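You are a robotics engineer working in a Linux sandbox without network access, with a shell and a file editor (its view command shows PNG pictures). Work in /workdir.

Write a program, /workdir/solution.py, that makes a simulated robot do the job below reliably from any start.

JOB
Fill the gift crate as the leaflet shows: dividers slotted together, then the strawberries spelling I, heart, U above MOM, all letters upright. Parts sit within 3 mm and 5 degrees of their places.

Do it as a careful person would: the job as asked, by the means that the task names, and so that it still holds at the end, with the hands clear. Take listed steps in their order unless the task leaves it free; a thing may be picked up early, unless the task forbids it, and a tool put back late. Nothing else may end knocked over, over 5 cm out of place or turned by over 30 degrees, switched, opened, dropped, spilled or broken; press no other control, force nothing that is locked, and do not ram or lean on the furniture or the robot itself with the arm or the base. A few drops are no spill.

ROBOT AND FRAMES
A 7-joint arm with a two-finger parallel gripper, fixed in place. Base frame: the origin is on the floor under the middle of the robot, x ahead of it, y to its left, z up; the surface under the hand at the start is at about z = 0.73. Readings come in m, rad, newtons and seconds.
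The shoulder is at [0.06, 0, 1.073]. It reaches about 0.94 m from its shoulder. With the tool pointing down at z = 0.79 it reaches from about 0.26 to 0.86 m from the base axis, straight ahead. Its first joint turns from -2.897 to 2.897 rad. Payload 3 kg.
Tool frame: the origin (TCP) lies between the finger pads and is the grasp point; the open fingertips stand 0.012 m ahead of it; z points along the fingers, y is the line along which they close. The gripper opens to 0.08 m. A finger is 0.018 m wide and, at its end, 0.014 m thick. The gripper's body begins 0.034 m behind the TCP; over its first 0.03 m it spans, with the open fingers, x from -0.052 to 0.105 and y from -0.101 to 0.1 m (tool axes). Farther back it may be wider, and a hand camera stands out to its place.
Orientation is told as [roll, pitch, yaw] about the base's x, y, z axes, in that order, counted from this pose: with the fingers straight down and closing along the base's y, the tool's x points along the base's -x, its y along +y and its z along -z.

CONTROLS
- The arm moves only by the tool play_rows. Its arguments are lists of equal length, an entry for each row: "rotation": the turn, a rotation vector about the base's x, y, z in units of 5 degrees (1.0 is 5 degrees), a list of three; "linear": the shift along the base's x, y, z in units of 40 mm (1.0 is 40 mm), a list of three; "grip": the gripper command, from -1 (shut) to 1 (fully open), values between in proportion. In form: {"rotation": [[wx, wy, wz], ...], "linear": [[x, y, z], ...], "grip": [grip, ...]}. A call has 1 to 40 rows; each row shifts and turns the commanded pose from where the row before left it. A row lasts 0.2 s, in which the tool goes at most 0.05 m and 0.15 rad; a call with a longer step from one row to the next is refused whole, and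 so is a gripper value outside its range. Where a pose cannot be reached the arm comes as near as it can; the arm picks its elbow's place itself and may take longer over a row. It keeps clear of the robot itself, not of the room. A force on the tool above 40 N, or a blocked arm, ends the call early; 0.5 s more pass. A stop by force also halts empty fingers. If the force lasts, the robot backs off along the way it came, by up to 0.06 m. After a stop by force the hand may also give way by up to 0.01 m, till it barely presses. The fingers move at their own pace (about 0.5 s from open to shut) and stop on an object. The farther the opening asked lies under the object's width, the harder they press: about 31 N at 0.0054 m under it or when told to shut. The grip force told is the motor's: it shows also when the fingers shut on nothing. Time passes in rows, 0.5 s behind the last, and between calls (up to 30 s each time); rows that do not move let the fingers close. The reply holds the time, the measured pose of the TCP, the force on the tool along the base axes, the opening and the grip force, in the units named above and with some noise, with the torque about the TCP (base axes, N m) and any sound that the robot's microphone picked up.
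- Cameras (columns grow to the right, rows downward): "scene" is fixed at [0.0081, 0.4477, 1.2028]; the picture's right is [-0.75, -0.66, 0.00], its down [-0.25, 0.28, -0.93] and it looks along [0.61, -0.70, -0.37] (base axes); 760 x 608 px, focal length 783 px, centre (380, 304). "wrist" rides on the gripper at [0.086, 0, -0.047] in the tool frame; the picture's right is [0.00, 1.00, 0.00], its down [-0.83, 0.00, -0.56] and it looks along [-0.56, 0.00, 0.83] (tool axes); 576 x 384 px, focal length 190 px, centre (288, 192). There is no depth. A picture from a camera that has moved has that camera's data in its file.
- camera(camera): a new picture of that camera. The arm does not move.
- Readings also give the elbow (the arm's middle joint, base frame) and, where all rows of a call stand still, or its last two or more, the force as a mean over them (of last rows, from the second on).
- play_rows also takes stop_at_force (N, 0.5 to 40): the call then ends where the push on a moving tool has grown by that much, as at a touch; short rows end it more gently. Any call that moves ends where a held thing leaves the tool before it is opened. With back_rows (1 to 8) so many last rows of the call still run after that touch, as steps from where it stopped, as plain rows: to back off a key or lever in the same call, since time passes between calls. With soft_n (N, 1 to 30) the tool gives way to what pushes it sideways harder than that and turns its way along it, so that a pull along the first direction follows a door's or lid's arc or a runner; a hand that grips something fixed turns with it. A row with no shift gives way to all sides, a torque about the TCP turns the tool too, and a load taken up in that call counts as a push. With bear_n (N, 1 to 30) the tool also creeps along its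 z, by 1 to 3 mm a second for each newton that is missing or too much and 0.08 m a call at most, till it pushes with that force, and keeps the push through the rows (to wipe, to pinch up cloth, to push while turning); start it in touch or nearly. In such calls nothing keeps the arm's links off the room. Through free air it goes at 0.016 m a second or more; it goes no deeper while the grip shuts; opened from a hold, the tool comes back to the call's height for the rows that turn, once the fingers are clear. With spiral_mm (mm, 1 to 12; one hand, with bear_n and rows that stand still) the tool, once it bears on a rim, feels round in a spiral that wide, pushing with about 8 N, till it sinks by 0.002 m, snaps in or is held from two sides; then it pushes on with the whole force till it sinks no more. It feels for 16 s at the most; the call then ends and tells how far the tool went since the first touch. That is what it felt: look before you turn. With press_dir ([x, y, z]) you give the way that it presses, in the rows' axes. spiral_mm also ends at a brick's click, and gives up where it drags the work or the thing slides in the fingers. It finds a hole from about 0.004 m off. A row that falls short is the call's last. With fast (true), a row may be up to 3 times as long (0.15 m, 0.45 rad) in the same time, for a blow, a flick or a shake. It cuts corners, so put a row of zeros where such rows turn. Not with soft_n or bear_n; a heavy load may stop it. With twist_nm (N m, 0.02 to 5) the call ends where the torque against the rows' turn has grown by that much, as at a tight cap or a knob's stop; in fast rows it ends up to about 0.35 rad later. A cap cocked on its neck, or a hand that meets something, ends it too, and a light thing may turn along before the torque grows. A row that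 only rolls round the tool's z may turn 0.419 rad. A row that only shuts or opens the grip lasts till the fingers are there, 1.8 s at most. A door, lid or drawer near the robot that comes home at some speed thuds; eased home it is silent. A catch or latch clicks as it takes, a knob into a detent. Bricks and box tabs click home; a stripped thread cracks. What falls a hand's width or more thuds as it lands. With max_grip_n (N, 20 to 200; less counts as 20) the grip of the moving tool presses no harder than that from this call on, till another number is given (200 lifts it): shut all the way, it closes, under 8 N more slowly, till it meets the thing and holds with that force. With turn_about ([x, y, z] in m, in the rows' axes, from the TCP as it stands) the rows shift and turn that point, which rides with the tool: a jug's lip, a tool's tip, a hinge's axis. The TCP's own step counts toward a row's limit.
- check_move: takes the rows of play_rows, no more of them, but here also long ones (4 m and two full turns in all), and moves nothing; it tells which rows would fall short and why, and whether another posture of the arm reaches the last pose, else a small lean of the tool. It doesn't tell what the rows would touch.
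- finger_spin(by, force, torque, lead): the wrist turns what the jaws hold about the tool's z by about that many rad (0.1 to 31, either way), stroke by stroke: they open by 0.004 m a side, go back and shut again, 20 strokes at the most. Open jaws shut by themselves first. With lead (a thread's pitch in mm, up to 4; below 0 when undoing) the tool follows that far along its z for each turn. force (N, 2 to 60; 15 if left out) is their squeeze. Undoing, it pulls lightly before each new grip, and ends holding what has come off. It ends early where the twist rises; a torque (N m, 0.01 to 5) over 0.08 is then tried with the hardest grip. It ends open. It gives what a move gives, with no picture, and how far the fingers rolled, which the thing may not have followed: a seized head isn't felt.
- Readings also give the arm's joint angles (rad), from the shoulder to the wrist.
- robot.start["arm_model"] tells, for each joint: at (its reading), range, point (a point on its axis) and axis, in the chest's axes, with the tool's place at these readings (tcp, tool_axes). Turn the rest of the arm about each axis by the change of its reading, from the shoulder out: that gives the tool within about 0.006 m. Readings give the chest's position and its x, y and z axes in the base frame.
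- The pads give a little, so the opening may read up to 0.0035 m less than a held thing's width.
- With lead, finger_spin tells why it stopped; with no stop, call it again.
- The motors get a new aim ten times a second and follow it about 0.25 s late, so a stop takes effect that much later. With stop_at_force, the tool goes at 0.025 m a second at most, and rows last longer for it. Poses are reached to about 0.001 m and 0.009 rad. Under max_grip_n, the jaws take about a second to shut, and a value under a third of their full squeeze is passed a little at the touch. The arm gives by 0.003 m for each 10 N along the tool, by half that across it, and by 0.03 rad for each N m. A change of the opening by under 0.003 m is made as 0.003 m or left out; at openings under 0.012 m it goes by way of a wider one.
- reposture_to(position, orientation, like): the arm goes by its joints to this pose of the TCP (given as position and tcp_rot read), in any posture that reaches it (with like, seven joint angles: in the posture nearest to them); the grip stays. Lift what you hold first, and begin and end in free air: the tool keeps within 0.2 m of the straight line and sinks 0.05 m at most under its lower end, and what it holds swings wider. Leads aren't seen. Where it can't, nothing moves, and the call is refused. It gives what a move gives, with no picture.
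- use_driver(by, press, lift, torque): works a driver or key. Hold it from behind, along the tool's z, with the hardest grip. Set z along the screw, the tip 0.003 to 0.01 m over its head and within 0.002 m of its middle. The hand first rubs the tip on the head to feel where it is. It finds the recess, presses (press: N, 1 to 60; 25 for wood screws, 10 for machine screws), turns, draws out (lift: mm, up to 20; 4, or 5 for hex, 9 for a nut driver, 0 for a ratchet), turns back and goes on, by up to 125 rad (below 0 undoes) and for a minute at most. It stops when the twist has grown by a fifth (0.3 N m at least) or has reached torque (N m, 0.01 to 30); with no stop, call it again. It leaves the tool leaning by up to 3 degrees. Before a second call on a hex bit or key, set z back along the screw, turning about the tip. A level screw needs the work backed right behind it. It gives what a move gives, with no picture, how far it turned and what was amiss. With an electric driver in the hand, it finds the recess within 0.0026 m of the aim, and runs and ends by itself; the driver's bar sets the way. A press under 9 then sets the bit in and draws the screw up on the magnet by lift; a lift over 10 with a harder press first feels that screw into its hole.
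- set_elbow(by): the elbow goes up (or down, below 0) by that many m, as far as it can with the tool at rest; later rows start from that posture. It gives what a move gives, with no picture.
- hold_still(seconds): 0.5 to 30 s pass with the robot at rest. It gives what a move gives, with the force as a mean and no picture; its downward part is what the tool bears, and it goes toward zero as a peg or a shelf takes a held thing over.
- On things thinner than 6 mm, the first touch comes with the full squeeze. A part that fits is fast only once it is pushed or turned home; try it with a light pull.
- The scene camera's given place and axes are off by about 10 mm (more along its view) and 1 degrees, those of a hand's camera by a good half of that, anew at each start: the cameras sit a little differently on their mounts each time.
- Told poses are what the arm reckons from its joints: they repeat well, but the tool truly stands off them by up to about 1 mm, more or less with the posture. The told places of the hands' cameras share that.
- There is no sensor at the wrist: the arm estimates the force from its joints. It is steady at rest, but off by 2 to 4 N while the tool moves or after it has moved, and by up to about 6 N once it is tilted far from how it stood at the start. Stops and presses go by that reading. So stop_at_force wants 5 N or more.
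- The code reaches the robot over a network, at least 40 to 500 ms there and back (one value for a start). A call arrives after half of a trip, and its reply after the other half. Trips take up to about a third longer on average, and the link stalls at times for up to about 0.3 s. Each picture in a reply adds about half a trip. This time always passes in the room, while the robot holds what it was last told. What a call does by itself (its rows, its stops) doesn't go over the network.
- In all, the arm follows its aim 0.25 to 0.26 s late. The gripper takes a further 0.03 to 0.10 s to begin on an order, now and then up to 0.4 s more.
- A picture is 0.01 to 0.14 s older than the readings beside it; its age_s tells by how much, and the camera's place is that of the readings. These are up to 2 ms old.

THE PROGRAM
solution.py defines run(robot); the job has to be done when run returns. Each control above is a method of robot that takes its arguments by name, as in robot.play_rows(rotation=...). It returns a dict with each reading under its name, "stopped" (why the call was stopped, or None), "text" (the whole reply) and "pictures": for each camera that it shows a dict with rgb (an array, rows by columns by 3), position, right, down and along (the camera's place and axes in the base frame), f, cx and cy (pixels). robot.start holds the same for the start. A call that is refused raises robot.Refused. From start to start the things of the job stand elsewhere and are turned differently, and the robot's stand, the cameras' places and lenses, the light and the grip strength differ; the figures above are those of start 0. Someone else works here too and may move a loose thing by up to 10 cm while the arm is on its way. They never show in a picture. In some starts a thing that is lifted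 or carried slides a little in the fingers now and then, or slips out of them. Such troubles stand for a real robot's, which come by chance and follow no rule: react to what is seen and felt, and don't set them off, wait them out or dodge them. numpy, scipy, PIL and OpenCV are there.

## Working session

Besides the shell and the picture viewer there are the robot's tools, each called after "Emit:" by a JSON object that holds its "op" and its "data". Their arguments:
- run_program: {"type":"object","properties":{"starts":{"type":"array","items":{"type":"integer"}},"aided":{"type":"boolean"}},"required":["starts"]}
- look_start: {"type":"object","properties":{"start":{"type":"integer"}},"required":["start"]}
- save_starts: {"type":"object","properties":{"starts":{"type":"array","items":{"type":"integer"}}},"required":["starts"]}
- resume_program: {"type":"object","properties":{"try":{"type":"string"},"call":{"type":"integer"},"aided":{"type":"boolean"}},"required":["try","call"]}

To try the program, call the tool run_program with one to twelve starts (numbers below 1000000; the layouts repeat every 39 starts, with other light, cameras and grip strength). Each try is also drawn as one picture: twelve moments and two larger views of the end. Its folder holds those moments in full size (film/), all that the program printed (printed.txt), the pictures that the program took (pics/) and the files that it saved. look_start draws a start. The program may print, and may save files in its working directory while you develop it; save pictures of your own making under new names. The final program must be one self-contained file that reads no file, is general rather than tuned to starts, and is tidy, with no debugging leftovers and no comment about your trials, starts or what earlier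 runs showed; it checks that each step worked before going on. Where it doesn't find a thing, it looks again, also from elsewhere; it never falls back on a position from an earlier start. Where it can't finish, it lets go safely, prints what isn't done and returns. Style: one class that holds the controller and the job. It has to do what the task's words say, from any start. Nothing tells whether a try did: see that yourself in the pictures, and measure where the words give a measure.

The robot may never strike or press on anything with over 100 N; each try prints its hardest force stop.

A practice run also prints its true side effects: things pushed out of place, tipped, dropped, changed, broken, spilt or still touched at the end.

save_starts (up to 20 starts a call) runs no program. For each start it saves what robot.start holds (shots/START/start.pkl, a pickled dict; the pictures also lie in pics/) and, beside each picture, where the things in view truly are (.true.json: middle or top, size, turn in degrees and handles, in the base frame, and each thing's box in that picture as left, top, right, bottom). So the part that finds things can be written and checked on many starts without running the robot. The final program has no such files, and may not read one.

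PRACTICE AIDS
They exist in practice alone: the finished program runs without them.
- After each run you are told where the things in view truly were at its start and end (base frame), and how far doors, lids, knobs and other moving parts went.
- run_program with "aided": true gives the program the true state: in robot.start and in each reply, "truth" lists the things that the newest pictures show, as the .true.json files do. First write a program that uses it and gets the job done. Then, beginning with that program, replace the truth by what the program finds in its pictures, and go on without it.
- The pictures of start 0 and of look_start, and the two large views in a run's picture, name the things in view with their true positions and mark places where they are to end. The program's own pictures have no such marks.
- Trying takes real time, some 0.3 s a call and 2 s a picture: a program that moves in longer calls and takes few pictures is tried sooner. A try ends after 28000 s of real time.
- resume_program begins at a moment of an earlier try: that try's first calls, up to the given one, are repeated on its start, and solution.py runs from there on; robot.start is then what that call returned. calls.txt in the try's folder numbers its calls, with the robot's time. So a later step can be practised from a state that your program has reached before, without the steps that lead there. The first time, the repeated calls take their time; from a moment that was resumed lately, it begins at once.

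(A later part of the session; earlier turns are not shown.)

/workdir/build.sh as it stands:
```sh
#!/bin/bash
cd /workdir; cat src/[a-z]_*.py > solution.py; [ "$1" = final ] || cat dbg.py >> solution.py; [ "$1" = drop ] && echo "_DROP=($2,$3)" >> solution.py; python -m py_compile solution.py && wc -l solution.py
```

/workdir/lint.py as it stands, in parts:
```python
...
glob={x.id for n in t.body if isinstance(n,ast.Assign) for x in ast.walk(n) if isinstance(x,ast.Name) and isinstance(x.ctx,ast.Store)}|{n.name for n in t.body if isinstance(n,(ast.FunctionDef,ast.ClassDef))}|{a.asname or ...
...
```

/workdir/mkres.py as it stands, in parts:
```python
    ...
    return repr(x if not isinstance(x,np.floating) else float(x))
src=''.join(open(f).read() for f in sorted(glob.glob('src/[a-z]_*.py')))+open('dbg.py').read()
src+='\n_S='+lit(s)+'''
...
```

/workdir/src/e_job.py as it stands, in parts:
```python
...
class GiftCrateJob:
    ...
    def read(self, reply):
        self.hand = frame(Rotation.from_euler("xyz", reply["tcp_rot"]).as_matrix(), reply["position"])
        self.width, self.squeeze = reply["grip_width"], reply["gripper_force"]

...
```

```bash
cd /workdir && sed -n 1001,1480p solution.py
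```

```text
def reachable(hand):
    """Whether the arm, with its elbow up, can hold the hand so, and without folding its wrist over."""
    axis = hand[:3, 2]
    flange = hand[:3, 3] + 0.207 * axis
    forearm = outward(flange)
    for _ in range(3):
        ahead = unit(forearm - axis * (forearm @ axis))
        wrist = flange - 0.088 * ahead
        span = norm(wrist - SHOULDER)
        opening = np.arccos(min(1, (span ** 2 + FOREARM ** 2 - UPPER_ARM ** 2) / (2 * span * FOREARM)))
        dip = np.arcsin((SHOULDER - wrist)[2] / span) + opening + 12 * DEG
        forearm = np.cos(dip) * outward(wrist) - [0, 0, np.sin(dip)]
    unfolded = axis @ (np.sin(dip) * outward(wrist) + [0, 0, np.cos(dip)]) > 0.1 or tilt_of(hand) < 10 * DEG
    last_joint = wrap(np.arctan2(-ahead @ hand[:3, 1], ahead @ hand[:3, 0]) - 45 * DEG)
    return bool(0.27 < span < UPPER_ARM + FOREARM - 6 * MM and unfolded
                and max(abs(last_joint), wrist_strain(hand)) < 155 * DEG - tilt_of(hand) / 4)


def between(start, goal, step, swing):
    """Poses from start to goal, a row apart, that turn the way round which the wrist can go."""
    ends = []
    for hand in (start, goal):
        lean = to_twist(hand @ level(0, 0, 0, -yaw_of(hand)))[3:]
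        ends.append(np.r_[hand[:3, 3], lean, azimuth(hand[:3, 3]) + wrist_turn(hand)])
    span = ends[1] - ends[0]
    count = int(max(norm(span[:3]) / step, (norm(span[3:6]) + abs(span[6])) / swing)) + 1
    return [frame(turn(*each[3:6]) @ turn(z=each[6]), each[:3]) for each in np.linspace(*ends, count + 1)[1:]]


def outward(point):
    return np.array([np.cos(azimuth(point)), np.sin(azimuth(point)), 0])


def pulled_in(hand, by):
    return frame(None, -by * outward(hand[:3, 3])) @ hand


def within_reach(hand, nearest=0.31):
    distance = norm(hand[:2, 3] - SHOULDER[:2])
    return pulled_in(hand, distance - np.clip(distance, nearest, 0.785))


def backed(hand, by=HOVER):
    return hand @ level(0, 0, by)


def clearance(hand, opening, things, approach=0.0):
    """The least gap between the hand and any of the things, also over this much of its straight approach."""
    boxes = hand_boxes(opening) + [[0, 0, 0], [0, 0, approach]]
    return min([1] + [gap_to_boxes(apply(inv(hand) @ other.pose, other.shape.solid), boxes)
                      for other in things if apart(other.pose, hand) < 0.5])


def roomiest(hands, opening, things):
    return max(hands, key=lambda hand: reachable(hand) - 0.01 * wrist_strain(hand)
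               + 100 * min(clearance(hand, opening, things), 5 * MM))


def way_out(view, part, others, tried):
    """The level shift that takes a part onto bare table and away from the known things, unlike those tried.
    A divider that doesn't lie flat is only drawn lengthwise."""
    outline, green = apply(part.pose, part.shape.solid), greenness(view).astype(np.float32)
    edges = [apply(other.pose, other.shape.solid if other.shape is LEAFLET else other.shape.points) for other in others]
    edges = cKDTree(np.vstack(edges)[:, :2])

    def room(shift):
        swept = np.vstack([outline + share * shift for share in (0.3, 0.7, 1.1, 1.5)])
        bare = sample(green, project(view, apply(inv(view.pose), swept * [1, 1, 0] + [0, 0, TABLE_Z]))).mean()
        return (bare + np.minimum(edges.query(swept[:, :2])[0] / (25 * MM), 1).mean() - 2 * shift @ outward(outline[0])
                - 0.5 * sum(norm(shift - each) < 20 * MM for each in tried))

    if is_divider(part.shape) and np.ptp(outline[:, 2]) > 7 * MM:
        return max((side * 35 * MM * unit(part.pose[:3, 0] * [1, 1, 0]) for side in (1, -1)), key=room)
    return max(oval((35 * MM, 35 * MM), 0, 16), key=room)


def headroom(hand, opening, things):
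    """How far the hand may sink before it is too near the table, the crate's floor or the rack's."""
    corners = apply(hand, corners_of(hand_boxes(opening)))
    floor = np.full(corners.shape[:2], TABLE_Z)
    for other in things:
        if other.shape is CRATE or other.shape is RACK:
            size = other.shape.plate[1]
            floor[(np.abs(apply(inv(other.pose), corners)[..., :2]) < size[:2] + 2 * MM).all(2)] = TABLE_Z + size[2]
    floor[:-3] += 1.5 * MM
    floor[-3:] += 4 * MM
    return (corners[..., 2] - floor).min()


def hold(cost, hand, opening, kind, spare=0.0, shut=0.0):
    """A way to grip a part. Spare is how much higher than the hand's given pose it still works; shut is the
    opening that the fingers close to."""
    return SimpleNamespace(cost=cost + wrist_strain(hand) / 2, hand=hand, opening=opening, kind=kind,
                           spare=spare, shut=shut)


def grips_across(part):
    """Grips of a berry's egg from above its letter: deep or shallow, upright or leaning."""
    base = part.pose if tilt_of(part.pose) > 8 * DEG else level(*part.pose[:3, 3], yaw_of(part.pose))
    for pitch, roll, yaw in product(range(-30, 31, 5), range(-20, 21, 5), (90, -90)):
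        centred = base @ frame(turn(y=roll * DEG) @ turn(x=pitch * DEG) @ turn(z=yaw * DEG),
                               (0, BERRY_WIDEST, BERRY_AXIS))
        deepest = 4.5 - 0.11 * abs(pitch) - 0.17 * abs(roll)
        lean = np.hypot(pitch, 1.3 * roll) + 25 * (abs(roll) > 5 or abs(pitch) > 20) + 2 * (yaw < 0)
        for cost, depth, opening in ((0, deepest, 50), (4, deepest, 43), (12, min(deepest, -1), 43), (20, -5.5, 43)):
            yield hold(lean + cost, backed(centred, FINGERTIP - depth * MM), opening * MM, "across")


def tilt_left(up):
    """The tilts that a held berry has at each of the RELEASE_LEANS, given its up in the hand's frame."""
    return np.arccos(np.clip(RELEASE_LEANS[:, 2] @ up, -1, 1))


def pinches(part):
    """Grips of a fallen berry wherever two sides of it face each other, best where the hand can then right it.
    The fingers close only a little past its width, so that they sweep nothing along if it gets away."""
    middle = middle_of(part)
    cloud = (apply(part.pose, part.shape.hull) - middle) / MM
    aside, tip = np.array(list(product((-7, 0, 7), (-12, -8, -4, 0, 3, 6, 9, 12)))).T[..., None]
    for pitch, roll, yaw in product(range(-30, 61, 10), (-15, 0, 15), range(0, 360, 10)):
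        rotation = turn(z=yaw * DEG) @ turn(y=pitch * DEG) @ turn(x=roll * DEG)
        local = cloud @ rotation
        x, y, z = local.T
        path = (np.abs(x - aside) < 8) & (z > tip + 1)
        touches = []
        for side in (-1, 1):
            reach = np.where(path, side * y, -99)
            share = np.exp((reach - reach.max(1, keepdims=True)) / 0.7)
            touches.append(share @ local / share.sum(1, keepdims=True))
        span, centre = touches[1] - touches[0], (touches[1] + touches[0]) / 2
        skew = np.hypot(span[:, 0], span[:, 2]) / np.maximum(span[:, 1], 1)
        slope = 1 - span[:, 1] / np.ptp(y)
        left = tilt_left(part.pose[:3, 2] @ rotation).min() / DEG
        costs = (15 + 0.1 * np.hypot(pitch, 2 * roll) + np.clip(0.7 * (left - 15), 0, 35) + 150 * (slope + skew ** 2)
                 + 1.5 * np.clip(tip[:, 0] + 5 - centre[:, 2], 0, 5) + 0.5 * np.abs(aside[:, 0] - centre[:, 0]))
        for k in np.flatnonzero((slope < 0.25) & (skew < 0.45) & (centre[:, 2] < tip[:, 0] + 14)):
            hand = frame(rotation, middle) @ level(aside[k, 0] * MM, centre[k, 1] * MM, FINGERTIP + tip[k, 0] * MM)
            yield hold(costs[k], hand, (span[k, 1] + 12) * MM, "pinch", shut=(span[k, 1] - 13) * MM)


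def cup_pinches(part):
    """Grips of a berry on its side by the cup's thickness, where the rim stands out over the egg. They can't
    right it, but they get it out of a cell."""
    middle = middle_of(part)
    egg, cup = ((apply(part.pose, points) - middle) / MM for points in (
        part.shape.hull[part.shape.hull[:, 2] > CUP_HEIGHT + MM], oval(CUP_RIM, CUP_HEIGHT / 2, 60)))
    for pitch, roll, yaw in product(range(-20, 21, 10), range(-30, 31, 10), range(0, 360, 10)):
        rotation = turn(z=yaw * DEG) @ turn(y=pitch * DEG) @ turn(x=roll * DEG)
        askew = np.arccos(min(1, abs(rotation[:, 1] @ part.pose[:3, 2]))) / DEG
        for aside in range(-21, 22, 3) if askew < 20 else ():
            under, held = (points[np.abs(points[:, 0] - aside) < half]
                           for points, half in ((egg @ rotation, 9), (cup @ rotation, 7)))
            _, centre, top = held[held[:, 2].argmax()]
            tip = max(under[:, 2].max() - 1, top - 9)
            if top - tip > 4:
                hand = frame(rotation, middle) @ level(aside * MM, centre * MM, FINGERTIP + tip * MM)
                cost = 35 + 0.1 * np.hypot(pitch, roll) + 0.3 * askew + 3 * (9 - top + tip) + 0.2 * abs(aside)
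                yield hold(cost, hand, 32 * MM, "pinch", 1.5 * MM, shut=3 * MM)


def spots_along(shape):
    """Where along a divider it may be gripped, each with its cost: best where the fingers fit into the crate."""
    best, end = 17 if shape is SHORT else -3, shape.length / MM / 2 - 3
    for along in [best, *np.linspace(-end, end, 17)]:
        yield 0.15 * abs(along - best) + 25 * (not fingers_fit(shape, along * MM)), along * MM


def fingers_fit(shape, along):
    return abs(along) < 65 * MM if shape is LONG else 14 * MM < abs(along) < 52 * MM


def divider_grips(part):
    """Grips by the faces of a divider that stands or leans, by the edges of one that lies, and the scoop."""
    length_way, up = part.pose[:3, 0], part.pose[:3, 2]
    for flip in (1, -1):
        across = unit(np.cross((0, 0, 1), flip * length_way))
        line = frame(np.c_[flip * length_way, across, np.cross(flip * length_way, across)], middle_of(part))
        slope, roll = np.arcsin(line[2, 0]), np.arctan2(-up @ across, up @ line[:3, 2])
        standing = abs(np.cos(roll)) > 0.64
        lean = wrap(2 * roll + (0 if standing else np.pi)) / 2
        pitches = {0, round(slope / DEG / 3) * 3}
        for (cost, along), share, pitch in product(spots_along(part.shape), (0, 0.5, 1), pitches):
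            rolled = np.clip(share * lean, -22 * DEG, 22 * DEG)
            rotation = turn(y=pitch * DEG) @ turn(x=rolled)
            cost += 0.5 * abs(lean - rolled) / DEG + 0.1 * abs(rolled) / DEG + 0.3 * abs(pitch)
            if standing:
                hand = line @ frame(rotation, (along, *turn(x=lean)[1:, 2] * 6 * MM))
                yield hold(cost, backed(hand, 6 * MM), 22 * MM, "faces")
                yield hold(cost + 8, backed(hand, 9 * MM), 14 * MM, "faces")
            else:
                hand = line @ frame(rotation, (along, 0, 0))
                yield hold(cost + 30, backed(hand, FINGERTIP - 6 * MM), 36 * MM, "edges", 6.5 * MM)
                yield hold(cost + 36, backed(hand, FINGERTIP - 6 * MM), 30 * MM, "edges", 6.5 * MM)
                yield hold(cost + 42, backed(hand, FINGERTIP - 1.5 * MM), 30 * MM, "edges", 2 * MM)
        on_rim = abs(line[2, 3] - TABLE_Z - CRATE_HEIGHT - 2 * MM) < 3 * MM
        if on_rim and not standing and abs(slope) < 3 * DEG and abs(lean) < 10 * DEG:
            for cost, along in spots_along(part.shape):
                under = level(*line[:2, 3], TABLE_Z + CRATE_HEIGHT, np.arctan2(line[1, 0], line[0, 0]))
                scoop = hold(cost, under @ level(along, 0, -9 * MM), SCOOP[0][1] * MM, "scoop")
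                scoop.side = np.sign(up @ across)
                yield scoop


def grips(part, in_crate):
    if is_divider(part.shape):
        return list(divider_grips(part))
    tilt = tilt_of(part.pose)
    kinds = ((grips_across, tilt < 40 * DEG), (pinches, tilt > 8 * DEG), (cup_pinches, in_crate))
    return [way for ways, apt in kinds if apt for way in ways(part)]


def misplacement(part, target):
    """How far a part's middle lies from where the target has it, and by how much it is turned. The ends of a
    divider are hidden in their slots, where it can't lie much off lengthwise."""
    shift, flips = apply(inv(target), middle_of(part)) - part.shape.middle, (0,)
    if is_divider(part.shape):
        shift[0], flips = max(0, abs(shift[0]) - 5 * MM), (0, np.pi)
    return norm(shift), min(swing_between(target @ level(0, 0, 0, flip), part.pose) for flip in flips)


def divider_feet(part, target):
    """Where the two ends of a divider's foot are in its target's frame."""
    return apply(inv(target) @ part.pose, [(side * part.shape.length / 2, 0, 0) for side in (-1, 1)])


def is_nearly_home(part, target):
    """Whether a berry stands upright in its cell, or a divider in its slots."""
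    if not is_divider(part.shape):
        return tilt_of(part.pose) < 8 * DEG and apart(part.pose, target) < 16 * MM
    feet = divider_feet(part, target)
    return (tilt_of(part.pose) < 12 * DEG and abs(feet[:, 0].sum()) < 12 * MM
            and (np.abs(feet[:, 1]) < 3.5 * MM).all() and (feet[:, 2] < DIVIDER_HEIGHT - 5 * MM).all())


def is_over(pose, crate):
    return (np.abs(apply(inv(crate), pose[:3, 3])[:2]) < CRATE_HALF).all()


# ---------------------------------------------------------------- controller and job

class GiftCrateJob:
    """Each place is filled in rounds of finding, taking, putting and measuring a part. A step that doesn't work
    raises RuntimeError, and the next round goes on from whatever the hand holds and the camera sees."""

    def __init__(self, robot):
        self.robot = robot
        self.held = self.stray = None
        self.read(robot.start)
        self.aim, self.opening = self.hand, OPEN
        self.told_camera = inv(self.hand) @ make_view(robot.start["pictures"]["wrist"]).told
        self.mount, self.calibrated = np.eye(4), False
        self.crate = self.rack = self.leaflet = None
        self.loose, self.bare_spots = [], []
        self.start_afresh()
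        self.filled, self.beyond_reach = set(), []
        self.troubled = self.cramped = False

    # ------------------------------------------------------------ moving

    def read(self, reply):
        self.hand = frame(Rotation.from_euler("xyz", reply["tcp_rot"]).as_matrix(), reply["position"])
        self.width, self.squeeze = reply["grip_width"], reply["gripper_force"]

    def play(self, poses, **options):
        """Takes the hand through the poses, one to a row. Tells why it was stopped, if it was."""
        for first in range(0, len(poses), 40):
            chain = [self.aim] + poses[first:first + 40]
            steps = list(zip(chain, chain[1:]))
            reply = self.robot.play_rows(
                rotation=[(to_twist(b @ inv(a))[3:] / (5 * DEG)).tolist() for a, b in steps],
                linear=[((b - a)[:3, 3] / 0.04).tolist() for a, b in steps],
                grip=[self.opening / 0.04 - 1] * len(steps), **options)
            self.read(reply)
            stopped = reply["stopped"] or ("out of reach" if "out of reach" in reply["text"] else None)
            self.aim = self.hand if stopped else chain[-1] @ from_twist(0.4 * to_twist(inv(chain[-1]) @ self.hand))
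            self.check_held(stopped)
            if stopped:
                return stopped
        return None

    def holds(self, shape):
        """Whether the closing fingers press at a width that such a part can have."""
        least, most = (0, 27 * MM) if is_divider(shape) else (8 * MM, 62 * MM)
        return self.squeeze > 3 and max(least, self.opening + 1.2 * MM) < self.width < most

    def check_held(self, stopped):
        if self.held and ("left the tool" in (stopped or "") or not self.holds(self.held.shape)):
            self.stray, self.held = thing(self.held.shape, self.hand @ self.held.pose, sure=False), None
            self.set_grip(self.width + 10 * MM)
            raise RuntimeError("it slipped out of the fingers")

    def path(self, goals, step, swing=0.14):
        poses = [self.aim]
        for goal in goals:
            poses += between(poses[-1], goal, step, swing)
        return poses[1:]

    def move(self, *goals, step=30 * MM):
        poses = self.path(goals, step)
        stopped = self.play(poses + poses[-1:])
        if stopped == "out of reach":
            self.beyond_reach.append(goals[-1])
            self.cramped = True
        if stopped:
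            raise RuntimeError(f"a move was stopped: {stopped}")

    def can_reach(self, hand):
        return reachable(hand) and not any(swing_between(hand, other) < 25 * DEG and apart(hand, other)
                                           < 0.015 + 0.2 * tilt_of(other) for other in self.beyond_reach)

    def unfold(self):
        """Brings the arm back to its usual posture, with the hand upright and well over the table."""
        self.cramped = False
        self.play(self.path([raised(self.aim, max(0, TABLE_Z + 0.15 - self.lowest(self.aim)))], 20 * MM))
        x, y, _ = within_reach(pulled_in(self.hand, 0.03), nearest=0.42)[:3, 3]
        heading = azimuth((x, y))
        self.read(self.robot.reposture_to(position=[x, y, TABLE_Z + 0.25], orientation=[0, 0, heading],
                                          like=[heading, 0, 0, 2.1, 0, 1, 0]))
        self.aim = self.hand

    def feel(self, *goals, force=8):
        """Goes slowly through the goals until something is touched. Tells how far is left to go."""
        self.play(self.path(goals, 4 * MM, 0.02), stop_at_force=force)
        return (inv(goals[-1]) @ self.hand)[2, 3]

    def settle(self, goal, within):
        for _ in range(3):
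            if apart(self.hand, goal) < within:
                break
            self.aim = self.hand
            self.move(goal)

    def set_grip(self, opening, **options):
        self.opening = min(opening, OPEN)
        self.play([self.aim] * 2, **options)

    def lowest(self, hand):
        """The height of the lowest point of the hand and of what it holds."""
        points = corners_of(hand_boxes(self.opening)).reshape(-1, 3)
        if self.held:
            points = np.vstack([points, apply(self.held.pose, self.held.shape.solid)])
        return apply(hand, points)[:, 2].min()

    def travel(self, goal):
        """Up, across and down to the goal, drawing back from the leaflet where that is in the way."""
        if apart(self.aim, goal) < 15 * MM and swing_between(self.aim, goal) < 15 * DEG:
            return self.move(goal)
        depth = max(hand[2, 3] - self.lowest(hand) for hand in [self.aim] + self.path([goal], 1))
        z = depth + (LADEN_PASS_Z if self.held else EMPTY_PASS_Z)
        up, over = (raised(hand, max(0, z - hand[2, 3])) for hand in (self.aim, goal))
        leaflet = [self.leaflet] if self.leaflet else []
        for back in (0, 0.04, 0.08, 0.14):
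            goals = [up] + [pulled_in(hand, back) for hand in (up, over) if back] + [over, goal]
            if all(clearance(hand, OPEN, leaflet) > 5 * MM for hand in self.path(goals, 0.02)):
                break
        return self.move(*goals, step=(25 if self.held else 40) * MM)

    # ------------------------------------------------------------ what is known

    def target(self, index):
        return self.crate.pose @ PLACES[index].within

    def contents(self, but=None):
        return [thing(PLACES[index].shape, self.target(index)) for index in self.filled - {but}]

    def things(self, but=None):
        known = [self.crate, self.rack, self.leaflet] + self.contents() + self.loose
        return [other for other in known if other and other is not but]

    def missing(self):
        return [place.shape for index, place in enumerate(PLACES) if index not in self.filled]

    def found(self, shape):
        return [part for part in self.loose if part.shape is shape and part.sure]

    def note_loose(self, parts):
        """Newly seen parts replace those known at their places, and the oldest of their kind."""
        kept, missing = [], self.missing()
        for part in sorted(parts + self.loose, key=lambda each: not each.sure):
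            room = sum(shape is part.shape for shape in missing) - sum(each.shape is part.shape for each in kept)
            if room > 0 and all(norm(middle_of(part) - middle_of(each)) > (8 if is_divider(each.shape) else 22) * MM
                                for each in kept):
                kept.append(part)
        self.loose = kept

    def forget(self, part):
        self.loose = [other for other in self.loose if other is not part]

    def note_crate(self, found):
        """It takes less to confirm the crate where it was than to find it elsewhere. It is the same when turned
        half round; the message keeps the direction it had."""
        if not found or (self.calibrated and abs(found.pose[2, 3] - TABLE_Z) > 5 * MM):
            return False
        unmoved = (self.crate and apart(found.pose, self.crate.pose) < 1.5 * MM
                   and swing_between(found.pose, self.crate.pose) < 1 * DEG)
        if found.quality < (0.58 if unmoved else 0.7):
            return False
        heading = yaw_of(self.crate.pose) if self.filled else azimuth(found.pose[:3, 3]) - 80 * DEG
        if abs(wrap(yaw_of(found.pose) - heading)) > np.pi / 2:
            found.pose = found.pose @ level(0, 0, 0, np.pi)
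        self.crate = found
        return True

    # ------------------------------------------------------------ looking

    def look(self):
        view = make_view(self.robot.camera(camera="wrist")["pictures"]["wrist"], self.mount)
        view.hand = view.told @ inv(self.told_camera)
        view.screens = [(view.hand, finger_boxes(self.width, (1 if self.calibrated else 7) * MM))]
        return screened(view, [self.leaflet] if self.leaflet else [])

    def look_over(self, point, height, ahead=0.0, turned=0.0, pitch=0.0):
        hand = level(*point[:2], TABLE_Z + height, azimuth(point) + turned * DEG)
        hand = within_reach(hand @ frame(turn(y=pitch * DEG), (ahead, 0, 0)))
        while clearance(hand, OPEN, [self.leaflet] if self.leaflet else []) < 10 * MM:
            hand = pulled_in(hand, 0.02)
        if not self.held:
            self.opening = OPEN
        self.travel(hand)
        return self.look()

    def look_around(self, point, height):
        """Views of a point from three sides."""
        turns = (90, 5, -80) if wrist_turn(self.hand) > 5 * DEG else (-80, 5, 90)
        return [self.look_over(point, height, turned=turned) for turned in turns]

    def stations(self, first_side):
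        """Points of the table around the crate, beginning on its left (1) or right (-1)."""
        middle = self.crate.pose[:3, 3]
        ahead = outward(middle)
        left = np.cross((0, 0, 1), ahead)
        for out, aside in ((0, 0.24), (0, 0), (-0.17, 0.2), (-0.17, 0), (-0.05, 0.36), (0.1, 0.24),
                           (0, -0.24), (-0.17, -0.2)):
            yield middle + out * ahead + aside * first_side * left

    def see_crate(self, view):
        """Finds the crate in this view, where it last was or elsewhere."""
        if self.held:
            view = screened(view, [thing(self.held.shape, view.hand @ self.held.pose)])
        found = self.crate and find_crate_near(screened(view, self.contents() + self.loose), self.crate.pose,
                                               12 * MM, self.calibrated)
        if not found or found.quality < 0.8:
            found = best_of([found, find_crate(view, self.calibrated)])
        return self.note_crate(found)

    def locate_crate(self):
        """A view from high over the crate. Where that doesn't show it, the hand looks along the table."""
        for _ in range(3):
            if self.crate:
                above = self.crate.pose
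                view = self.look_over(above[:3, 3], 0.22, -0.04)
                if self.see_crate(view):
                    if apart(above, self.crate.pose) < 0.12:
                        return view
                    continue
            heading = azimuth(self.crate.pose[:3, 3] if self.crate else self.robot.start["position"])
            points = [SHOULDER + turn(z=heading + aside * DEG) @ [0.5, 0, 0] for aside in (0, 25, -25, 50, -50)]
            if not any(self.see_crate(self.look_over(point, 0.22)) for point in points):
                break
        raise RuntimeError("the crate was not found")

    def calibrate(self):
        """Finds how the camera sits on the hand from views of the crate from several sides."""
        views, matches, misfit = [], [], np.inf
        for height, ahead, turned, pitch in ((0.11, 0, 0, 0), (0.08, 0, -90, 0), (0.11, -0.04, -30, -20),
                                             (0.12, 0.02, 30, 20), (0.08, 0, 90, 0), (0.08, 0, 150, 0)):
            view = self.look_over(self.crate.pose[:3, 3], height, ahead, turned, pitch)
            found = find_crate_near(view, self.crate.pose, 25 * MM, calibrated=False)
            if found and found.quality > 0.65:
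                views.append(view)
                matches += found.matches
                self.mount, self.crate.pose, misfit = solve_mount(views, matches, self.crate.pose)
        self.calibrated = len(views) >= 5 and misfit < 1.2
        if not self.calibrated:
            self.mount, self.crate = np.eye(4), None
            raise RuntimeError("the views of the crate don't agree")

    def see_leaflet(self):
        view = self.locate_crate()
```

```bash
cd /workdir && sed -n 1481,1979p solution.py
```

```text
        middle = self.crate.pose[:3, 3]
        view.screens = view.screens[:1]
        pose = find_leaflet(view, middle + 0.2 * outward(middle))
        if pose is not None:
            self.leaflet = thing(LEAFLET, pose)

    def see_table(self):
        """Notes patches of bare table before the crate, where a berry can be set down and taken anew."""
        middle = self.crate.pose[:3, 3]
        view = self.look_over(middle - 0.16 * outward(middle), 0.2)
        bare, places = from_above(view, greenness(view).astype(np.float32), TABLE_Z, 10 * MM)
        room = cv2.distanceTransform((bare > 0.4).astype(np.uint8), cv2.DIST_L2, 5) * 10 * MM
        reach = norm(places[..., :2] - SHOULDER[:2], axis=2)
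        fit_for_use = (room > 45 * MM) & (reach > 0.34) & (reach < 0.72)
        self.bare_spots = list(zip(places[fit_for_use], room[fit_for_use]))

    def see_berries(self, view):
        seen = find_berries(screened(view, [self.crate] + self.contents()), self.missing())
        for part in seen:
            part.sure = part.quality > SURE
        placed = self.contents()
        self.note_loose([part for part in seen if all(apart(part.pose, each.pose) > 22 * MM for each in placed)])

    def see_dividers(self, view):
        view = screened(view, [self.crate])
        found = find_rack(view, self.crate.pose)
        if found and found.quality > 0.6:
            standing = find_dividers_in(view, found.pose)
            if standing or not self.rack or apart(found.pose, self.rack.pose) < 0.12:
                self.rack = found
            self.note_loose(standing)

    def see_part(self, view, part):
        """Finds a loose part again from the one view that the hand has above it. A pose that was measured from
        several sides is only confirmed."""
        view = screened(view, self.things(but=part))
        if part.view_count > 1:
            found = fit([view], part.shape, part.pose, (1, 1, 1, 2, 2, 2), (3, 2, 2))
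            return part if found.quality > 0.25 and norm(middle_of(found) - middle_of(part)) < 5 * MM else None
        if is_divider(part.shape):
            starts = search(view, part.shape, [part.pose @ level(0, 0, 0, a * DEG) for a in (-2, 0, 2)], 6 * MM)
            found = best_of(fit([view], part.shape, start, (3, 5, 0.5, 0.5, 0.3, 5), (3, 2, 2)) for start in starts)
        else:
            found = find_berry_near(view, part.shape, part.pose[:3, 3], 14 * MM)
        return found if found and found.quality > SURE else None

    def see_held(self, view):
        """Measures how the held part sits in the fingers; it is taken to have slid only where the picture shows so."""
        shape, fits, view = self.held.shape, [], screened(view, [self.crate] + self.contents())
        swings = (0, 4, -4) if is_divider(shape) else (0,)
        freedom = (0.4, 1, 1, 0.3, 0.4, 1) if is_divider(shape) else (1, 3, 2, 0.5, 0.5, 4)
        for slid, swung in product((0, 3, 6, 9), swings):
            pose = view.hand @ frame(turn(y=swung * DEG), (0, 0, -slid * MM)) @ self.held.pose
            found = fit([view], shape, pose, freedom, (3, 2, 2, 2))
            found.quality -= 0.01 * slid + 0.1 * bool(swung)
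            fits.append(found)
        found = best_of(fits)
        self.held.pose = inv(view.hand) @ found.pose
        return found

    def find_in(self, views, guess, radius):
        """Finds the crate, if it is near, and then a part that may lie any way up."""
        before = self.crate.pose
        if apart(guess.pose, before) < 0.16 and self.see_crate(views[1]):
            near = [screened(view, self.contents() + self.loose + [guess]) for view in views]
            self.note_crate(fit(near, CRATE, self.crate.pose, (3, 3, 0.5, 0.1, 0.1, 3), (2, 2)))
            if is_over(guess.pose, before):
                guess = thing(guess.shape, self.crate.pose @ inv(before) @ guess.pose)
        known = [other for other in self.things() if other.sure]
        found = find_anyhow(views, guess, known, radius)
        within = inv(self.crate.pose) @ found.pose
        if not is_divider(found.shape) and tilt_of(within) < 4 * DEG and abs(within[2, 3] - CRATE_FLOOR) < 2.5 * MM \
                and is_over(found.pose, self.crate.pose):
            standing = self.crate.pose @ level(*within[:2, 3], CRATE_FLOOR, yaw_of(within))
            found.pose = fit([screened(view, known) for view in views], found.shape, standing,
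                             (3, 3, 0.01, 0.01, 0.01, 5), (2, 2)).pose
        return found

    def examine(self, guess):
        """Measures a part from close by. Notes it as a loose one if it is surely there."""
        found = self.find_in(self.look_around(middle_of(guess), 0.11), guess, 30 * MM)
        if found.sure:
            self.note_loose([found])
        return found

    def search_for(self, shape, last_seen=None):
        """Looks for a part where it was last seen and then all over the table, however it may lie."""
        see = self.see_dividers if is_divider(shape) else self.see_berries
        wanted = sum(each is shape for each in self.missing())
        if last_seen is None:
            see(self.locate_crate())
            kin = [part.pose[:3, 3] for part in self.loose if is_divider(part.shape) == is_divider(shape)]
            if kin:
                see(self.look_over(np.mean(kin, axis=0), 0.11 if is_divider(shape) else 0.17, 0.02))
            wanted = 1
            for part in [each for each in self.loose if each.shape is shape and not self.found(shape)]:
                self.forget(part)
                self.examine(part)
        for point in [last_seen] * (last_seen is not None) + list(self.stations(1 if is_divider(shape) else -1)):
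            if len(self.found(shape)) >= wanted:
                break
            views = self.look_around(point, 0.17)
            see(views[1])
            if len(self.found(shape)) < wanted:
                likeliest = self.find_in(views, thing(shape, level(*point[:2], TABLE_Z)), 0.13)
                if likeliest.quality > 0.15:
                    self.examine(likeliest)

    # ------------------------------------------------------------ taking

    def goals(self, shape, target, in_hand):
        """The hand's poses that bring a held part to the target; a divider may go in either way round."""
        flips = (0, np.pi) if is_divider(shape) else (0,)
        hands = [target @ level(0, 0, 0, flip) @ inv(in_hand) for flip in flips]
        return sorted(filter(self.can_reach, hands), key=wrist_strain)

    def start_afresh(self):
        """Forgets the grips and drags that didn't help. The limit tells how poor a grip is still worth trying."""
        self.failed_grips, self.drags, self.grip_limit = [], [], GRIP_LIMIT

    def plan_grip(self, part, target):
        """The best way to take a part: firm, clear of other things, and leading straight to the target."""
        others, best = self.things(but=part), SimpleNamespace(cost=np.inf)
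        for way in sorted(grips(part, is_over(part.pose, self.crate.pose)), key=lambda each: each.cost):
            if way.cost >= best.cost:
                break
            lift = -min(headroom(way.hand, way.opening, others), 0)
            way.hand = raised(way.hand, lift)
            if lift > way.spare or not (self.can_reach(way.hand) and self.can_reach(backed(way.hand))):
                continue
            coming_down = clearance(way.hand, way.opening, others, HOVER)
            gap = min(coming_down, clearance(way.hand, way.opening - 12 * MM, others)) / MM
            way.cost += 3 * np.clip(4 - gap, 0, 3) + 25 * max(0, 1 - gap) + 50 * max(0, -0.5 - gap)
            if way.kind == "across" and not self.goals(part.shape, target, inv(way.hand) @ part.pose):
                way.cost += 25
            way.cost += 30 * sum(norm((way.hand - hand)[:3, 3]) < 9 * MM and swing_between(way.hand, hand) < 25 * DEG
                                 for hand in self.failed_grips)
            if way.cost < best.cost:
                best = way
        return best

    def hover(self, part, target):
        way = self.plan_grip(part, target)
        if way.cost == np.inf:
            raise RuntimeError("the fingers can't get at it")
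        self.opening = way.opening
        self.travel(backed(way.hand))
        return way

    def approach(self, part, target):
        """Brings the open hand over a part and makes sure that it is still there. Returns the planned grip."""
        for _ in range(3):
            self.hover(part, target)
            found = self.see_part(self.look(), part)
            if not found:
                raise RuntimeError("it is no longer where it was")
            before, part.pose = part.pose, found.pose
            if apart(before, part.pose) < 8 * MM and swing_between(before, part.pose) < 12 * DEG:
                break
        return self.hover(part, target)

    def drag(self, part):
        """Draws a part that leaves the fingers no room towards free table, with the shut fingers on top of it."""
        others, middle = self.things(but=part), middle_of(part)
        shift = way_out(self.look_over(middle, 0.17), part, others, self.drags)
        outline = apply(part.pose, part.shape.solid)
        top = outline[norm(outline[:, :2] - middle[:2], axis=1) < 20 * MM, 2].max()
        hand = roomiest([level(*(middle + share * shift + aside)[:2], top + FINGERTIP, yaw * DEG)
                         for share in (0, 0.2) for aside in oval((4 * MM, 4 * MM), 0, 4) for yaw in range(0, 360, 10)],
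                        0, others)
        self.forget(part)
        self.drags.append(shift)
        self.stray, self.opening, self.grip_limit = part, 0.0, GRIP_LIMIT + 90
        self.travel(raised(hand, 20 * MM))
        self.feel(raised(hand, -10 * MM), force=6)
        self.stray = thing(part.shape, frame(None, shift) @ part.pose)
        self.play(self.path([frame(None, shift) @ self.aim], 3 * MM), bear_n=6)
        self.aim = self.hand
        self.move(backed(self.aim), step=15 * MM)

    def scoop(self, way):
        """Raises a divider that lies on the rim: the ledge behind one pad lifts its top edge while the other
        pad holds its foot, until it stands between the fingers."""
        start = way.hand
        for pad, opening, ledge in SCOOP[1:]:
            self.opening = opening * MM
            self.move(start @ level(0, way.side * (pad + opening / 2 - 12) * MM, (ledge + 3) * MM), step=4 * MM)

    def enclose(self, part, target):
        """Brings the open fingers down on both sides of a part. Returns the planned grip."""
        self.forget(part)
        self.stray = part
        way = self.approach(part, target)
        self.failed_grips.append(way.hand)
        self.grip_limit -= 45
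        self.move(backed(way.hand, 30 * MM))
        left = self.feel(way.hand)
        if left > 2.5 * MM:
            raise RuntimeError("the fingers met something on their way down")
        if way.kind == "edges":
            self.move(raised(way.hand, max(left, 0) + 0.3 * MM))
        return way

    def grip(self, part, way):
        """Shuts the fingers on the enclosed part and notes how it sits in them."""
        in_hand = inv(self.hand) @ part.pose
        if way.kind == "scoop":
            self.scoop(way)
            in_hand = level(in_hand[0, 3], 0, -22 * MM)
        self.set_grip(way.shut, max_grip_n=200 if way.kind in ("faces", "scoop") else 20)
        if not self.holds(part.shape) or self.width > way.opening - MM:
            self.set_grip(self.width + 10 * MM)
            raise RuntimeError("the fingers missed it")
        if way.kind == "faces":
            upright = np.sign(in_hand[2, 2])
            length_way = unit(in_hand[:3, 0] * [1, 0, 1])
            across = np.array([0, upright * np.sign(length_way[0]), 0])
            in_hand[:3, :3] = np.c_[length_way, across, np.cross(length_way, across)]
        if way.kind != "pinch":
            in_hand[1, 3] -= apply(in_hand, part.shape.middle)[1]
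        self.held = SimpleNamespace(shape=part.shape, pose=in_hand, direct=way.kind in ("faces", "scoop", "across"))
        self.stray = None

    def take(self, part, target):
        way = self.enclose(part, target)
        self.grip(part, way)
        self.move(raised(self.aim, 12 * MM), step=6 * MM)
        if way.kind == "faces" and is_over(part.pose, self.crate.pose) and not self.see_crate(self.look()):
            self.feel(way.hand)
            self.let_go()
            raise RuntimeError("the crate came up with it")
        self.start_afresh()

    # ------------------------------------------------------------ putting

    def let_go(self, expected=None, wider=12 * MM):
        """Opens and backs off. What was held is then expected at this pose, and has to be looked at."""
        if self.held:
            self.stray = thing(self.held.shape, self.hand @ self.held.pose if expected is None else expected)
        self.held = None
        self.set_grip(self.width + wider)
        self.move(backed(self.aim), step=15 * MM)

    def is_ready(self, target):
        """Whether the held part can go to its target in this grip."""
        shape, pose = self.held.shape, self.held.pose
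        if is_divider(shape):
            middle = apply(pose, shape.middle)
            sits_well = self.width < 7 * MM and fingers_fit(shape, middle[0])
        else:
            sits_well = abs(pose[1, 2]) < 0.16
        return self.held.direct and sits_well and tilt_of(pose) < 25 * DEG and bool(self.goals(shape, target, pose))

    def aim_at(self, index):
        """Brings the held part over its place, checking part and crate in one picture.
        Returns the hand's pose that seats it."""
        def seating():
            if not self.is_ready(self.target(index)):
                raise RuntimeError("it can't go into its place in this grip")
            return self.goals(self.held.shape, self.target(index), self.held.pose)[0]

        for _ in range(4):
            goal = seating()
            if is_divider(self.held.shape):
                self.travel(raised(goal, 32 * MM))
            elif apart(self.aim, goal) > 10 * MM or swing_between(self.aim, goal) > 12 * DEG:
                self.travel(raised(goal, 44 * MM))
            view = self.look()
            self.see_held(view)
            if not self.see_crate(view):
                self.locate_crate()
            elif apart(goal, seating()) < 5 * MM:
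                return seating()
        self.held.direct = False
        raise RuntimeError("it doesn't come to rest over its place")

    def insert_divider(self, index):
        """One end goes into its slot first and slides up to the wall; the other end then fits too."""
        seat = self.aim_at(index) @ self.held.pose
        side, half = np.sign(-self.held.pose[2, 0] or 1), self.held.shape.length / 2
        steps = [seat @ frame(turn(y=side * rise * MM / (2 * half)), (side * (half + shift * MM), 0, lift * MM))
                 @ level(-side * half, 0, 0) @ inv(self.held.pose)
                 for shift, lift, rise in ((-1.5, 29, 18), (-1.5, 15, 18), (1.5, 15, 18), (2.5, 15, 3),
                                           (1.7, 10, 0), (1.7, -1, 0))]
        self.move(steps[0])
        left = self.feel(*steps[1:], force=12)
        self.let_go(seat if left < 6 * MM else None)

    def press_home(self, part, index):
        """Pushes a divider that stands in its slots down with the shut fingers, nearer to its higher end."""
        target = self.target(index)
        low, high = divider_feet(part, target)[np.argsort(divider_feet(part, target)[:, 2])]
        along = 0.6 * high[0] * (high[2] - low[2] > 3 * MM)
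        hands = [target @ level(along, 0, DIVIDER_HEIGHT + FINGERTIP, flip) for flip in (0, np.pi)]
        hand = min(hands, key=wrist_strain)
        self.forget(part)
        self.stray, self.opening = thing(part.shape, target), 0.0
        self.travel(raised(hand, 25 * MM))
        self.feel(raised(hand, -3 * MM), force=22)
        self.move(backed(hand), step=15 * MM)

    def lay_on_rim(self, index):
        """Lays the held divider flat across the crate's rim, from where it can be scooped up the right way."""
        shape = self.held.shape
        along = apply(self.held.pose, shape.middle)[0]
        if self.width < 7 * MM:
            lying = frame(turn(x=-22 * DEG)) @ level(0, 0, -25 * MM) @ level(along, 0, 0)
        else:
            slope = np.arcsin(self.held.pose[2, 0] * np.sign(self.held.pose[0, 0]))
            lying = frame(turn(y=-slope), apply(self.held.pose, shape.middle)) @ level(0, 0, -3 * MM)
        place = raised(self.target(index), DIVIDER_HEIGHT)
        spots = ([place @ level(0, 0, 0, np.pi / 2)] if shape is LONG
                 else [place @ level(side * 16 * MM, 0, 0) for side in (1, -1)])
        hands = [spot @ level(0, 0, 0, flip) @ inv(lying) for spot in spots for flip in (0, np.pi)]
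        hand = roomiest(hands, 40 * MM, self.things())
        self.travel(raised(hand, 25 * MM))
        self.feel(hand, force=6)
        self.let_go(wider=OPEN if self.width < 7 * MM else 10 * MM)

    def set_berry(self, index):
        goal = self.aim_at(index)
        fingers = apply(goal, corners_of(finger_boxes(self.width)))[..., 2].min()
        goal = raised(goal, max(0, self.crate.pose[2, 3] + CRATE_HEIGHT + 1.5 * MM - fingers))
        self.move(raised(goal, np.clip((self.aim - goal)[2, 3], 0, 30 * MM)))
        if self.feel(goal) > 2.5 * MM:
            self.held.direct = False
            raise RuntimeError("it met something over its cell")
        self.settle(goal, 1 * MM)
        self.let_go(self.target(index), wider=10 * MM)

    def nudge(self, part, index):
        """Slides a berry within its cell to its place. The fingers only reach its top; shut all the way, they
        would climb it and pin it to the floor. A second move makes up for what the arm gives."""
        target = self.target(index)
        self.enclose(part, target)
        self.start_afresh()
        in_hand = inv(self.hand) @ part.pose
        in_hand[1, 3] -= apply(in_hand, part.shape.middle)[1]
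        goal = target @ inv(in_hand)
        goal = raised(goal, (self.hand - goal)[2, 3] + 0.5 * MM)
        self.set_grip(27 * MM, max_grip_n=20)
        self.play(self.path([goal] * 2, 2 * MM))
        self.play(self.path([frame(None, (goal - self.hand)[:3, 3] * [1, 1, 0]) @ self.aim] * 2, 2 * MM))
        self.stray = thing(part.shape, target)
        self.let_go(wider=10 * MM)

    def park(self, index):
        """Sets the held berry down on the table, as upright as may be and turned as its place wants."""
        shape, others = self.held.shape, self.things()
        releases = []
        for lean, tilt in zip(RELEASE_LEANS, tilt_left(self.held.pose[:3, 2])):
            hand = frame(lean, (0, 0, TABLE_Z))
            hand = raised(hand, TABLE_Z - apply(hand @ self.held.pose, shape.hull)[:, 2].min())
            drop = max(0, -headroom(hand, self.width + 12 * MM, []))
            releases.append((max(tilt / DEG, 10) + 0.1 * tilt / DEG + 0.5 * drop / MM, raised(hand, drop)))
        release = min(releases, key=lambda entry: entry[0])[1]
        heading = yaw_of(self.target(index)) - yaw_of(release @ self.held.pose)
        solids = cKDTree(np.vstack([apply(other.pose, other.shape.solid)[:, :2] for other in others]))
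        spots = sorted(self.bare_spots, key=lambda spot: norm(spot[0] - self.hand[:3, 3])
                       - 4 * min(spot[1], solids.query(spot[0][:2])[0], 80 * MM))
        for (spot, _), off in product(spots[:200:5], sorted(range(-180, 180, 15), key=abs)):
            hand = level(*spot[:2], 0, heading + off * DEG) @ release
            if self.can_reach(hand) and reachable(raised(hand, 0.06)) and clearance(hand, OPEN, others) > 8 * MM:
                self.travel(raised(hand, 15 * MM))
                self.feel(raised(hand, 0.5 * MM), force=6)
                return self.let_go()
        self.see_table()
        raise RuntimeError("there is no room to set it down")

    def set_down(self):
        """Lowers what is held until it touches, on bare table if any is known, and lets go."""
        if self.bare_spots:
            spot, _ = max(self.bare_spots, key=lambda each: each[1])
            self.travel(frame(self.aim[:3, :3], spot + [0, 0, 0.1]))
            self.bare_spots = [each for each in self.bare_spots if norm(each[0] - spot) > 80 * MM]
        self.feel(raised(self.aim, TABLE_Z - self.lowest(self.aim)), force=6)
        self.let_go()

    def put(self, index):
        divider = is_divider(self.held.shape)
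        if self.is_ready(self.target(index)):
            (self.insert_divider if divider else self.set_berry)(index)
        else:
            (self.lay_on_rim if divider else self.park)(index)

    # ------------------------------------------------------------ the job

    def is_seated(self, part, index, patience):
        """Whether a part lies at its place. At first it is held to well within what the job allows."""
        shift, swing = misplacement(part, self.target(index))
        return shift < (2.5 - patience) * MM and swing < (4.3 - patience) * DEG

    def prepare(self):
        if not self.crate:
            self.see_crate(self.look())
        self.see_leaflet()
        self.calibrate()
        self.see_leaflet()
        self.see_table()

    def advance(self, index, patience):
        """One round of work on a place."""
        shape = PLACES[index].shape
        if not self.calibrated:
            self.prepare()
        if self.held and self.held.shape is not shape:
            return self.set_down()
        if self.stray:
            stray, self.stray = self.stray, None
            if not (stray.sure and self.examine(stray).sure):
                self.search_for(stray.shape, middle_of(stray))
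        if not self.held:
            if not self.found(shape):
                self.search_for(shape)
            if not self.found(shape):
                raise RuntimeError("it was not found")
            target = self.target(index)
            part = min(self.found(shape),
                       key=lambda each: (not is_nearly_home(each, target), apart(each.pose, self.crate.pose)))
            if self.is_seated(part, index, patience):
                self.forget(part)
                return self.filled.add(index)
            if is_nearly_home(part, target):
                return (self.press_home if is_divider(shape) else self.nudge)(part, index)
            if self.plan_grip(part, target).cost > self.grip_limit:
                return self.drag(part)
            self.take(part, target)
        return self.put(index)

    def back_off(self):
        """Gets the hand clear of whatever stopped it."""
        self.aim = self.hand
        if self.lowest(self.hand) < LADEN_PASS_Z:
            self.play(self.path([backed(self.aim, 30 * MM)], 10 * MM))
        if self.cramped:
            self.unfold()

    def attempt(self, name, step, *arguments):
        """Gives what a step gives. Where it doesn't work, says why, and the next attempt first backs off."""
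        try:
            if self.troubled:
                self.troubled = False
                self.back_off()
            return step(*arguments)
        except (RuntimeError, ValueError, cv2.error, self.robot.Refused) as trouble:
            print(f"{name}: {trouble}")
            self.troubled = True
            return None

    def fill(self, index):
        name = PLACES[index].shape.name
        for count in range(ROUNDS):
            if index not in self.filled:
                self.attempt(name, self.advance, index, np.clip((14 - count) / 8, 0, 1))
        for _ in range(3):
            if self.held:
                self.attempt(name, self.set_down)
        self.start_afresh()
        return index in self.filled

    def review(self):
        """Looks the filled crate over. Gives the places whose parts seem to have been disturbed."""
        self.locate_crate()
        views = self.look_around(self.crate.pose[:3, 3], 0.13)
        self.note_crate(fit([screened(view, self.contents()) for view in views], CRATE, self.crate.pose,
                            (3, 3, 0.5, 0.1, 0.1, 3), (2, 2)))
        doubtful = []
        for index in sorted(self.filled):
            shape, others = PLACES[index].shape, [self.crate] + self.contents(but=index)
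            freedom, least, patience = (((1, 1, 3, 1, 2, 1), 0.45, -0.5) if is_divider(shape)
                                        else ((4, 4, 0.3, 0.3, 0.3, 8), SURE, 0.5))
            found = fit([screened(view, others) for view in views], shape, self.target(index), freedom)
            if found.quality < least or not self.is_seated(found, index, patience):
                doubtful.append(index)
        return doubtful

    def withdraw(self):
        self.move(raised(self.aim, max(0, TABLE_Z + 0.2 - self.aim[2, 3])))

    def run(self):
        for index, place in enumerate(PLACES):
            if not self.fill(index) and is_divider(place.shape):
                break
        else:
            for _ in range(3):
                doubtful = self.attempt("last look", self.review)
                if doubtful == []:
                    break
                for index in doubtful or []:
                    self.filled.remove(index)
                    self.stray = thing(PLACES[index].shape, self.target(index))
                    self.fill(index)
        self.attempt("hand", self.withdraw)
        undone = [shape.name for shape in self.missing()]
        print(f"Not in place: {', '.join(undone)}." if undone else "The crate is filled.")


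def run(robot):
    GiftCrateJob(robot).run()
```

```bash
cd /workdir && cat meas.py; python - <<'E'
import glob
for f in sorted(glob.glob('src/[a-z]_*.py')):
    s=open(f).read()
    print(f, repr(s[:30]), repr(s[-30:]))
E
cat lay.py | head -40
```

```text
# lines: start, then x y yaw (mm, deg) for crate, long, short, short, I, heart, U, M, O, M
import sys,numpy as np
for l in sys.stdin:
    v=[float(x) for x in l.split()]
    if not v: continue
    s=int(v[0]); P=np.array(v[1:]).reshape(10,3); c=P[0]; wr=lambda a,p=360:(a+p/2)%p-p/2
    yaw=c[2]+(180 if abs(wr(P[4,2]-c[2]))>90 else 0); a=np.radians(yaw); R=np.array([[np.cos(a),-np.sin(a)],[np.sin(a),np.cos(a)]])
    L=(P[1:,:2]-c[:2])@R
    want=np.array([[0,0],[28*np.sign(L[1,0]),0],[-28*np.sign(L[1,0]),0],[-56,35],[0,35],[56,35],[56*np.sign(L[6,0]),-33],[0,-33],[-56*np.sign(L[6,0]),-33]])
    d=np.linalg.norm(L-want,axis=1); t=np.abs(np.r_[wr(P[1,2]-yaw,180),wr(P[2:4,2]-yaw-90,180),wr(P[4:,2]-yaw)])
    print(s,'OK ' if d.max()<=3 and t.max()<=5 else 'BAD','max %.1f mm %.0f deg'%(d.max(),t.max()),' '.join('%.0f,%.0f'%tuple(x) for x in L-want))
src/a_geo.py '"""Fills the gift crate: three' 'oduct((0, 1), repeat=3)], 1)\n\n'
src/b_shapes.py '\n# ---------------------------' 'T, BERRY_U, BERRY_M, BERRY_O)\n'
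src/c_vision.py '\n# ---------------------------' '  return mount, crate, worst\n\n'
src/c_wide.py '\n\n# --------------------------' 'ged(flipped)\n    return found\n'
src/d_plan.py '\n\n# --------------------------' ' 3])[:2]) < CRATE_HALF).all()\n'
src/e_job.py '\n\n# --------------------------' '    GiftCrateJob(robot).run()\n'
import json,pickle,numpy as np,cv2
tiles=[]
for i in range(40):
    s=pickle.load(open(f'shots/{i}/start.pkl','rb'))
    T={}
    for c in ('scene','wrist'):
        for t in json.load(open(f'shots/{i}/pics/000_{c}.true.json'))['things']:
            T[(t['name'],tuple(t['centre']))]=t
    im=np.full((330,300,3),255,np.uint8)
    def px(p): return (int(170-p[1]*180),int(260-p[0]*220*180/220))
    cv2.circle(im,px([0,0]),10,(0,0,0),1); cv2.circle(im,px([0.06,0]),int(.8*180),(200,200,200),1)
    cv2.circle(im,px(s['position']),3,(0,0,255),-1)
    cv2.circle(im,px(s['pictures']['scene']['position']),3,(255,0,0),-1)
    rs=[];o=''
    for t in T.values():
        a=np.radians(t['yaw']);R=np.array([[np.cos(a),-np.sin(a)],[np.sin(a),np.cos(a)]])
        P=[np.array(t['centre'][:2])+R@(np.array(k)*t['size'][:2]/2) for k in ([1,1],[1,-1],[-1,-1],[-1,1])]
        cv2.polylines(im,[np.array([px(p) for p in P])],True,(0,0,0) if 'straw' not in t['name'] else (0,0,200),1)
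        if 'straw' in t['name']: rs.append(np.hypot(t['centre'][0]-.06,t['centre'][1]))
        if t['name'] in('gift crate','long divider','crate leaflet'): o+=f" {t['name'][:8]} {t['centre']} {t['yaw']}"
        if t['tilt']!=0: print('TILT',t)
    print(i,len(T),len(rs),'rmax %.3f'%max(rs),o)
    cv2.putText(im,str(i),(5,20),0,.6,(0,0,0))
    tiles.append(im[50:290])
cv2.imwrite('v/a.png',np.vstack([np.hstack(tiles[i*7:i*7+7]+[tiles[0]*0]*(7-len(tiles[i*7:i*7+7]))) for i in range(6)]))
```

```bash
cd /workdir && python - <<'E'
import glob
fs=sorted(glob.glob('src/[a-z]_*.py'))
for i,f in enumerate(fs):
    s=open(f).read().strip('\n')+'\n'
    if i: s='\n\n'+s
    open(f,'w').write(s)
E
./build.sh final && python lint.py | grep -v shadows; grep -n -B3 '^# -----' solution.py | head -50; grep -n 'open(\|truth\|_DROP\|pickle\|imwrite' solution.py; cp solution.py old/solution_final1.py; md5sum solution.py
```

```text
1979 solution.py
unused method __init__
unused fn run
35-SURE = 0.6
36-
37-
38:# ---------------------------------------------------------------- geometry
--
122-    return np.stack([np.where(ends, boxes[:, 1], boxes[:, 0]) for ends in product((0, 1), repeat=3)], 1)
123-
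124-
125:# ---------------------------------------------------------------- shapes of the things
--
329-BERRIES = (BERRY_I, BERRY_HEART, BERRY_U, BERRY_M, BERRY_O)
330-
331-
332:# ---------------------------------------------------------------- pictures
--
738-    return mount, crate, worst
739-
740-
741:# ---------------------------------------------------------------- parts that lie anyhow
--
969-    return found
970-
971-
972:# ---------------------------------------------------------------- what the arm can do
--
1237-    return (np.abs(apply(inv(crate), pose[:3, 3])[:2]) < CRATE_HALF).all()
1238-
1239-
1240:# ---------------------------------------------------------------- controller and job
fd331468fcdb9d4d2538187a72846ad2  solution.py
```

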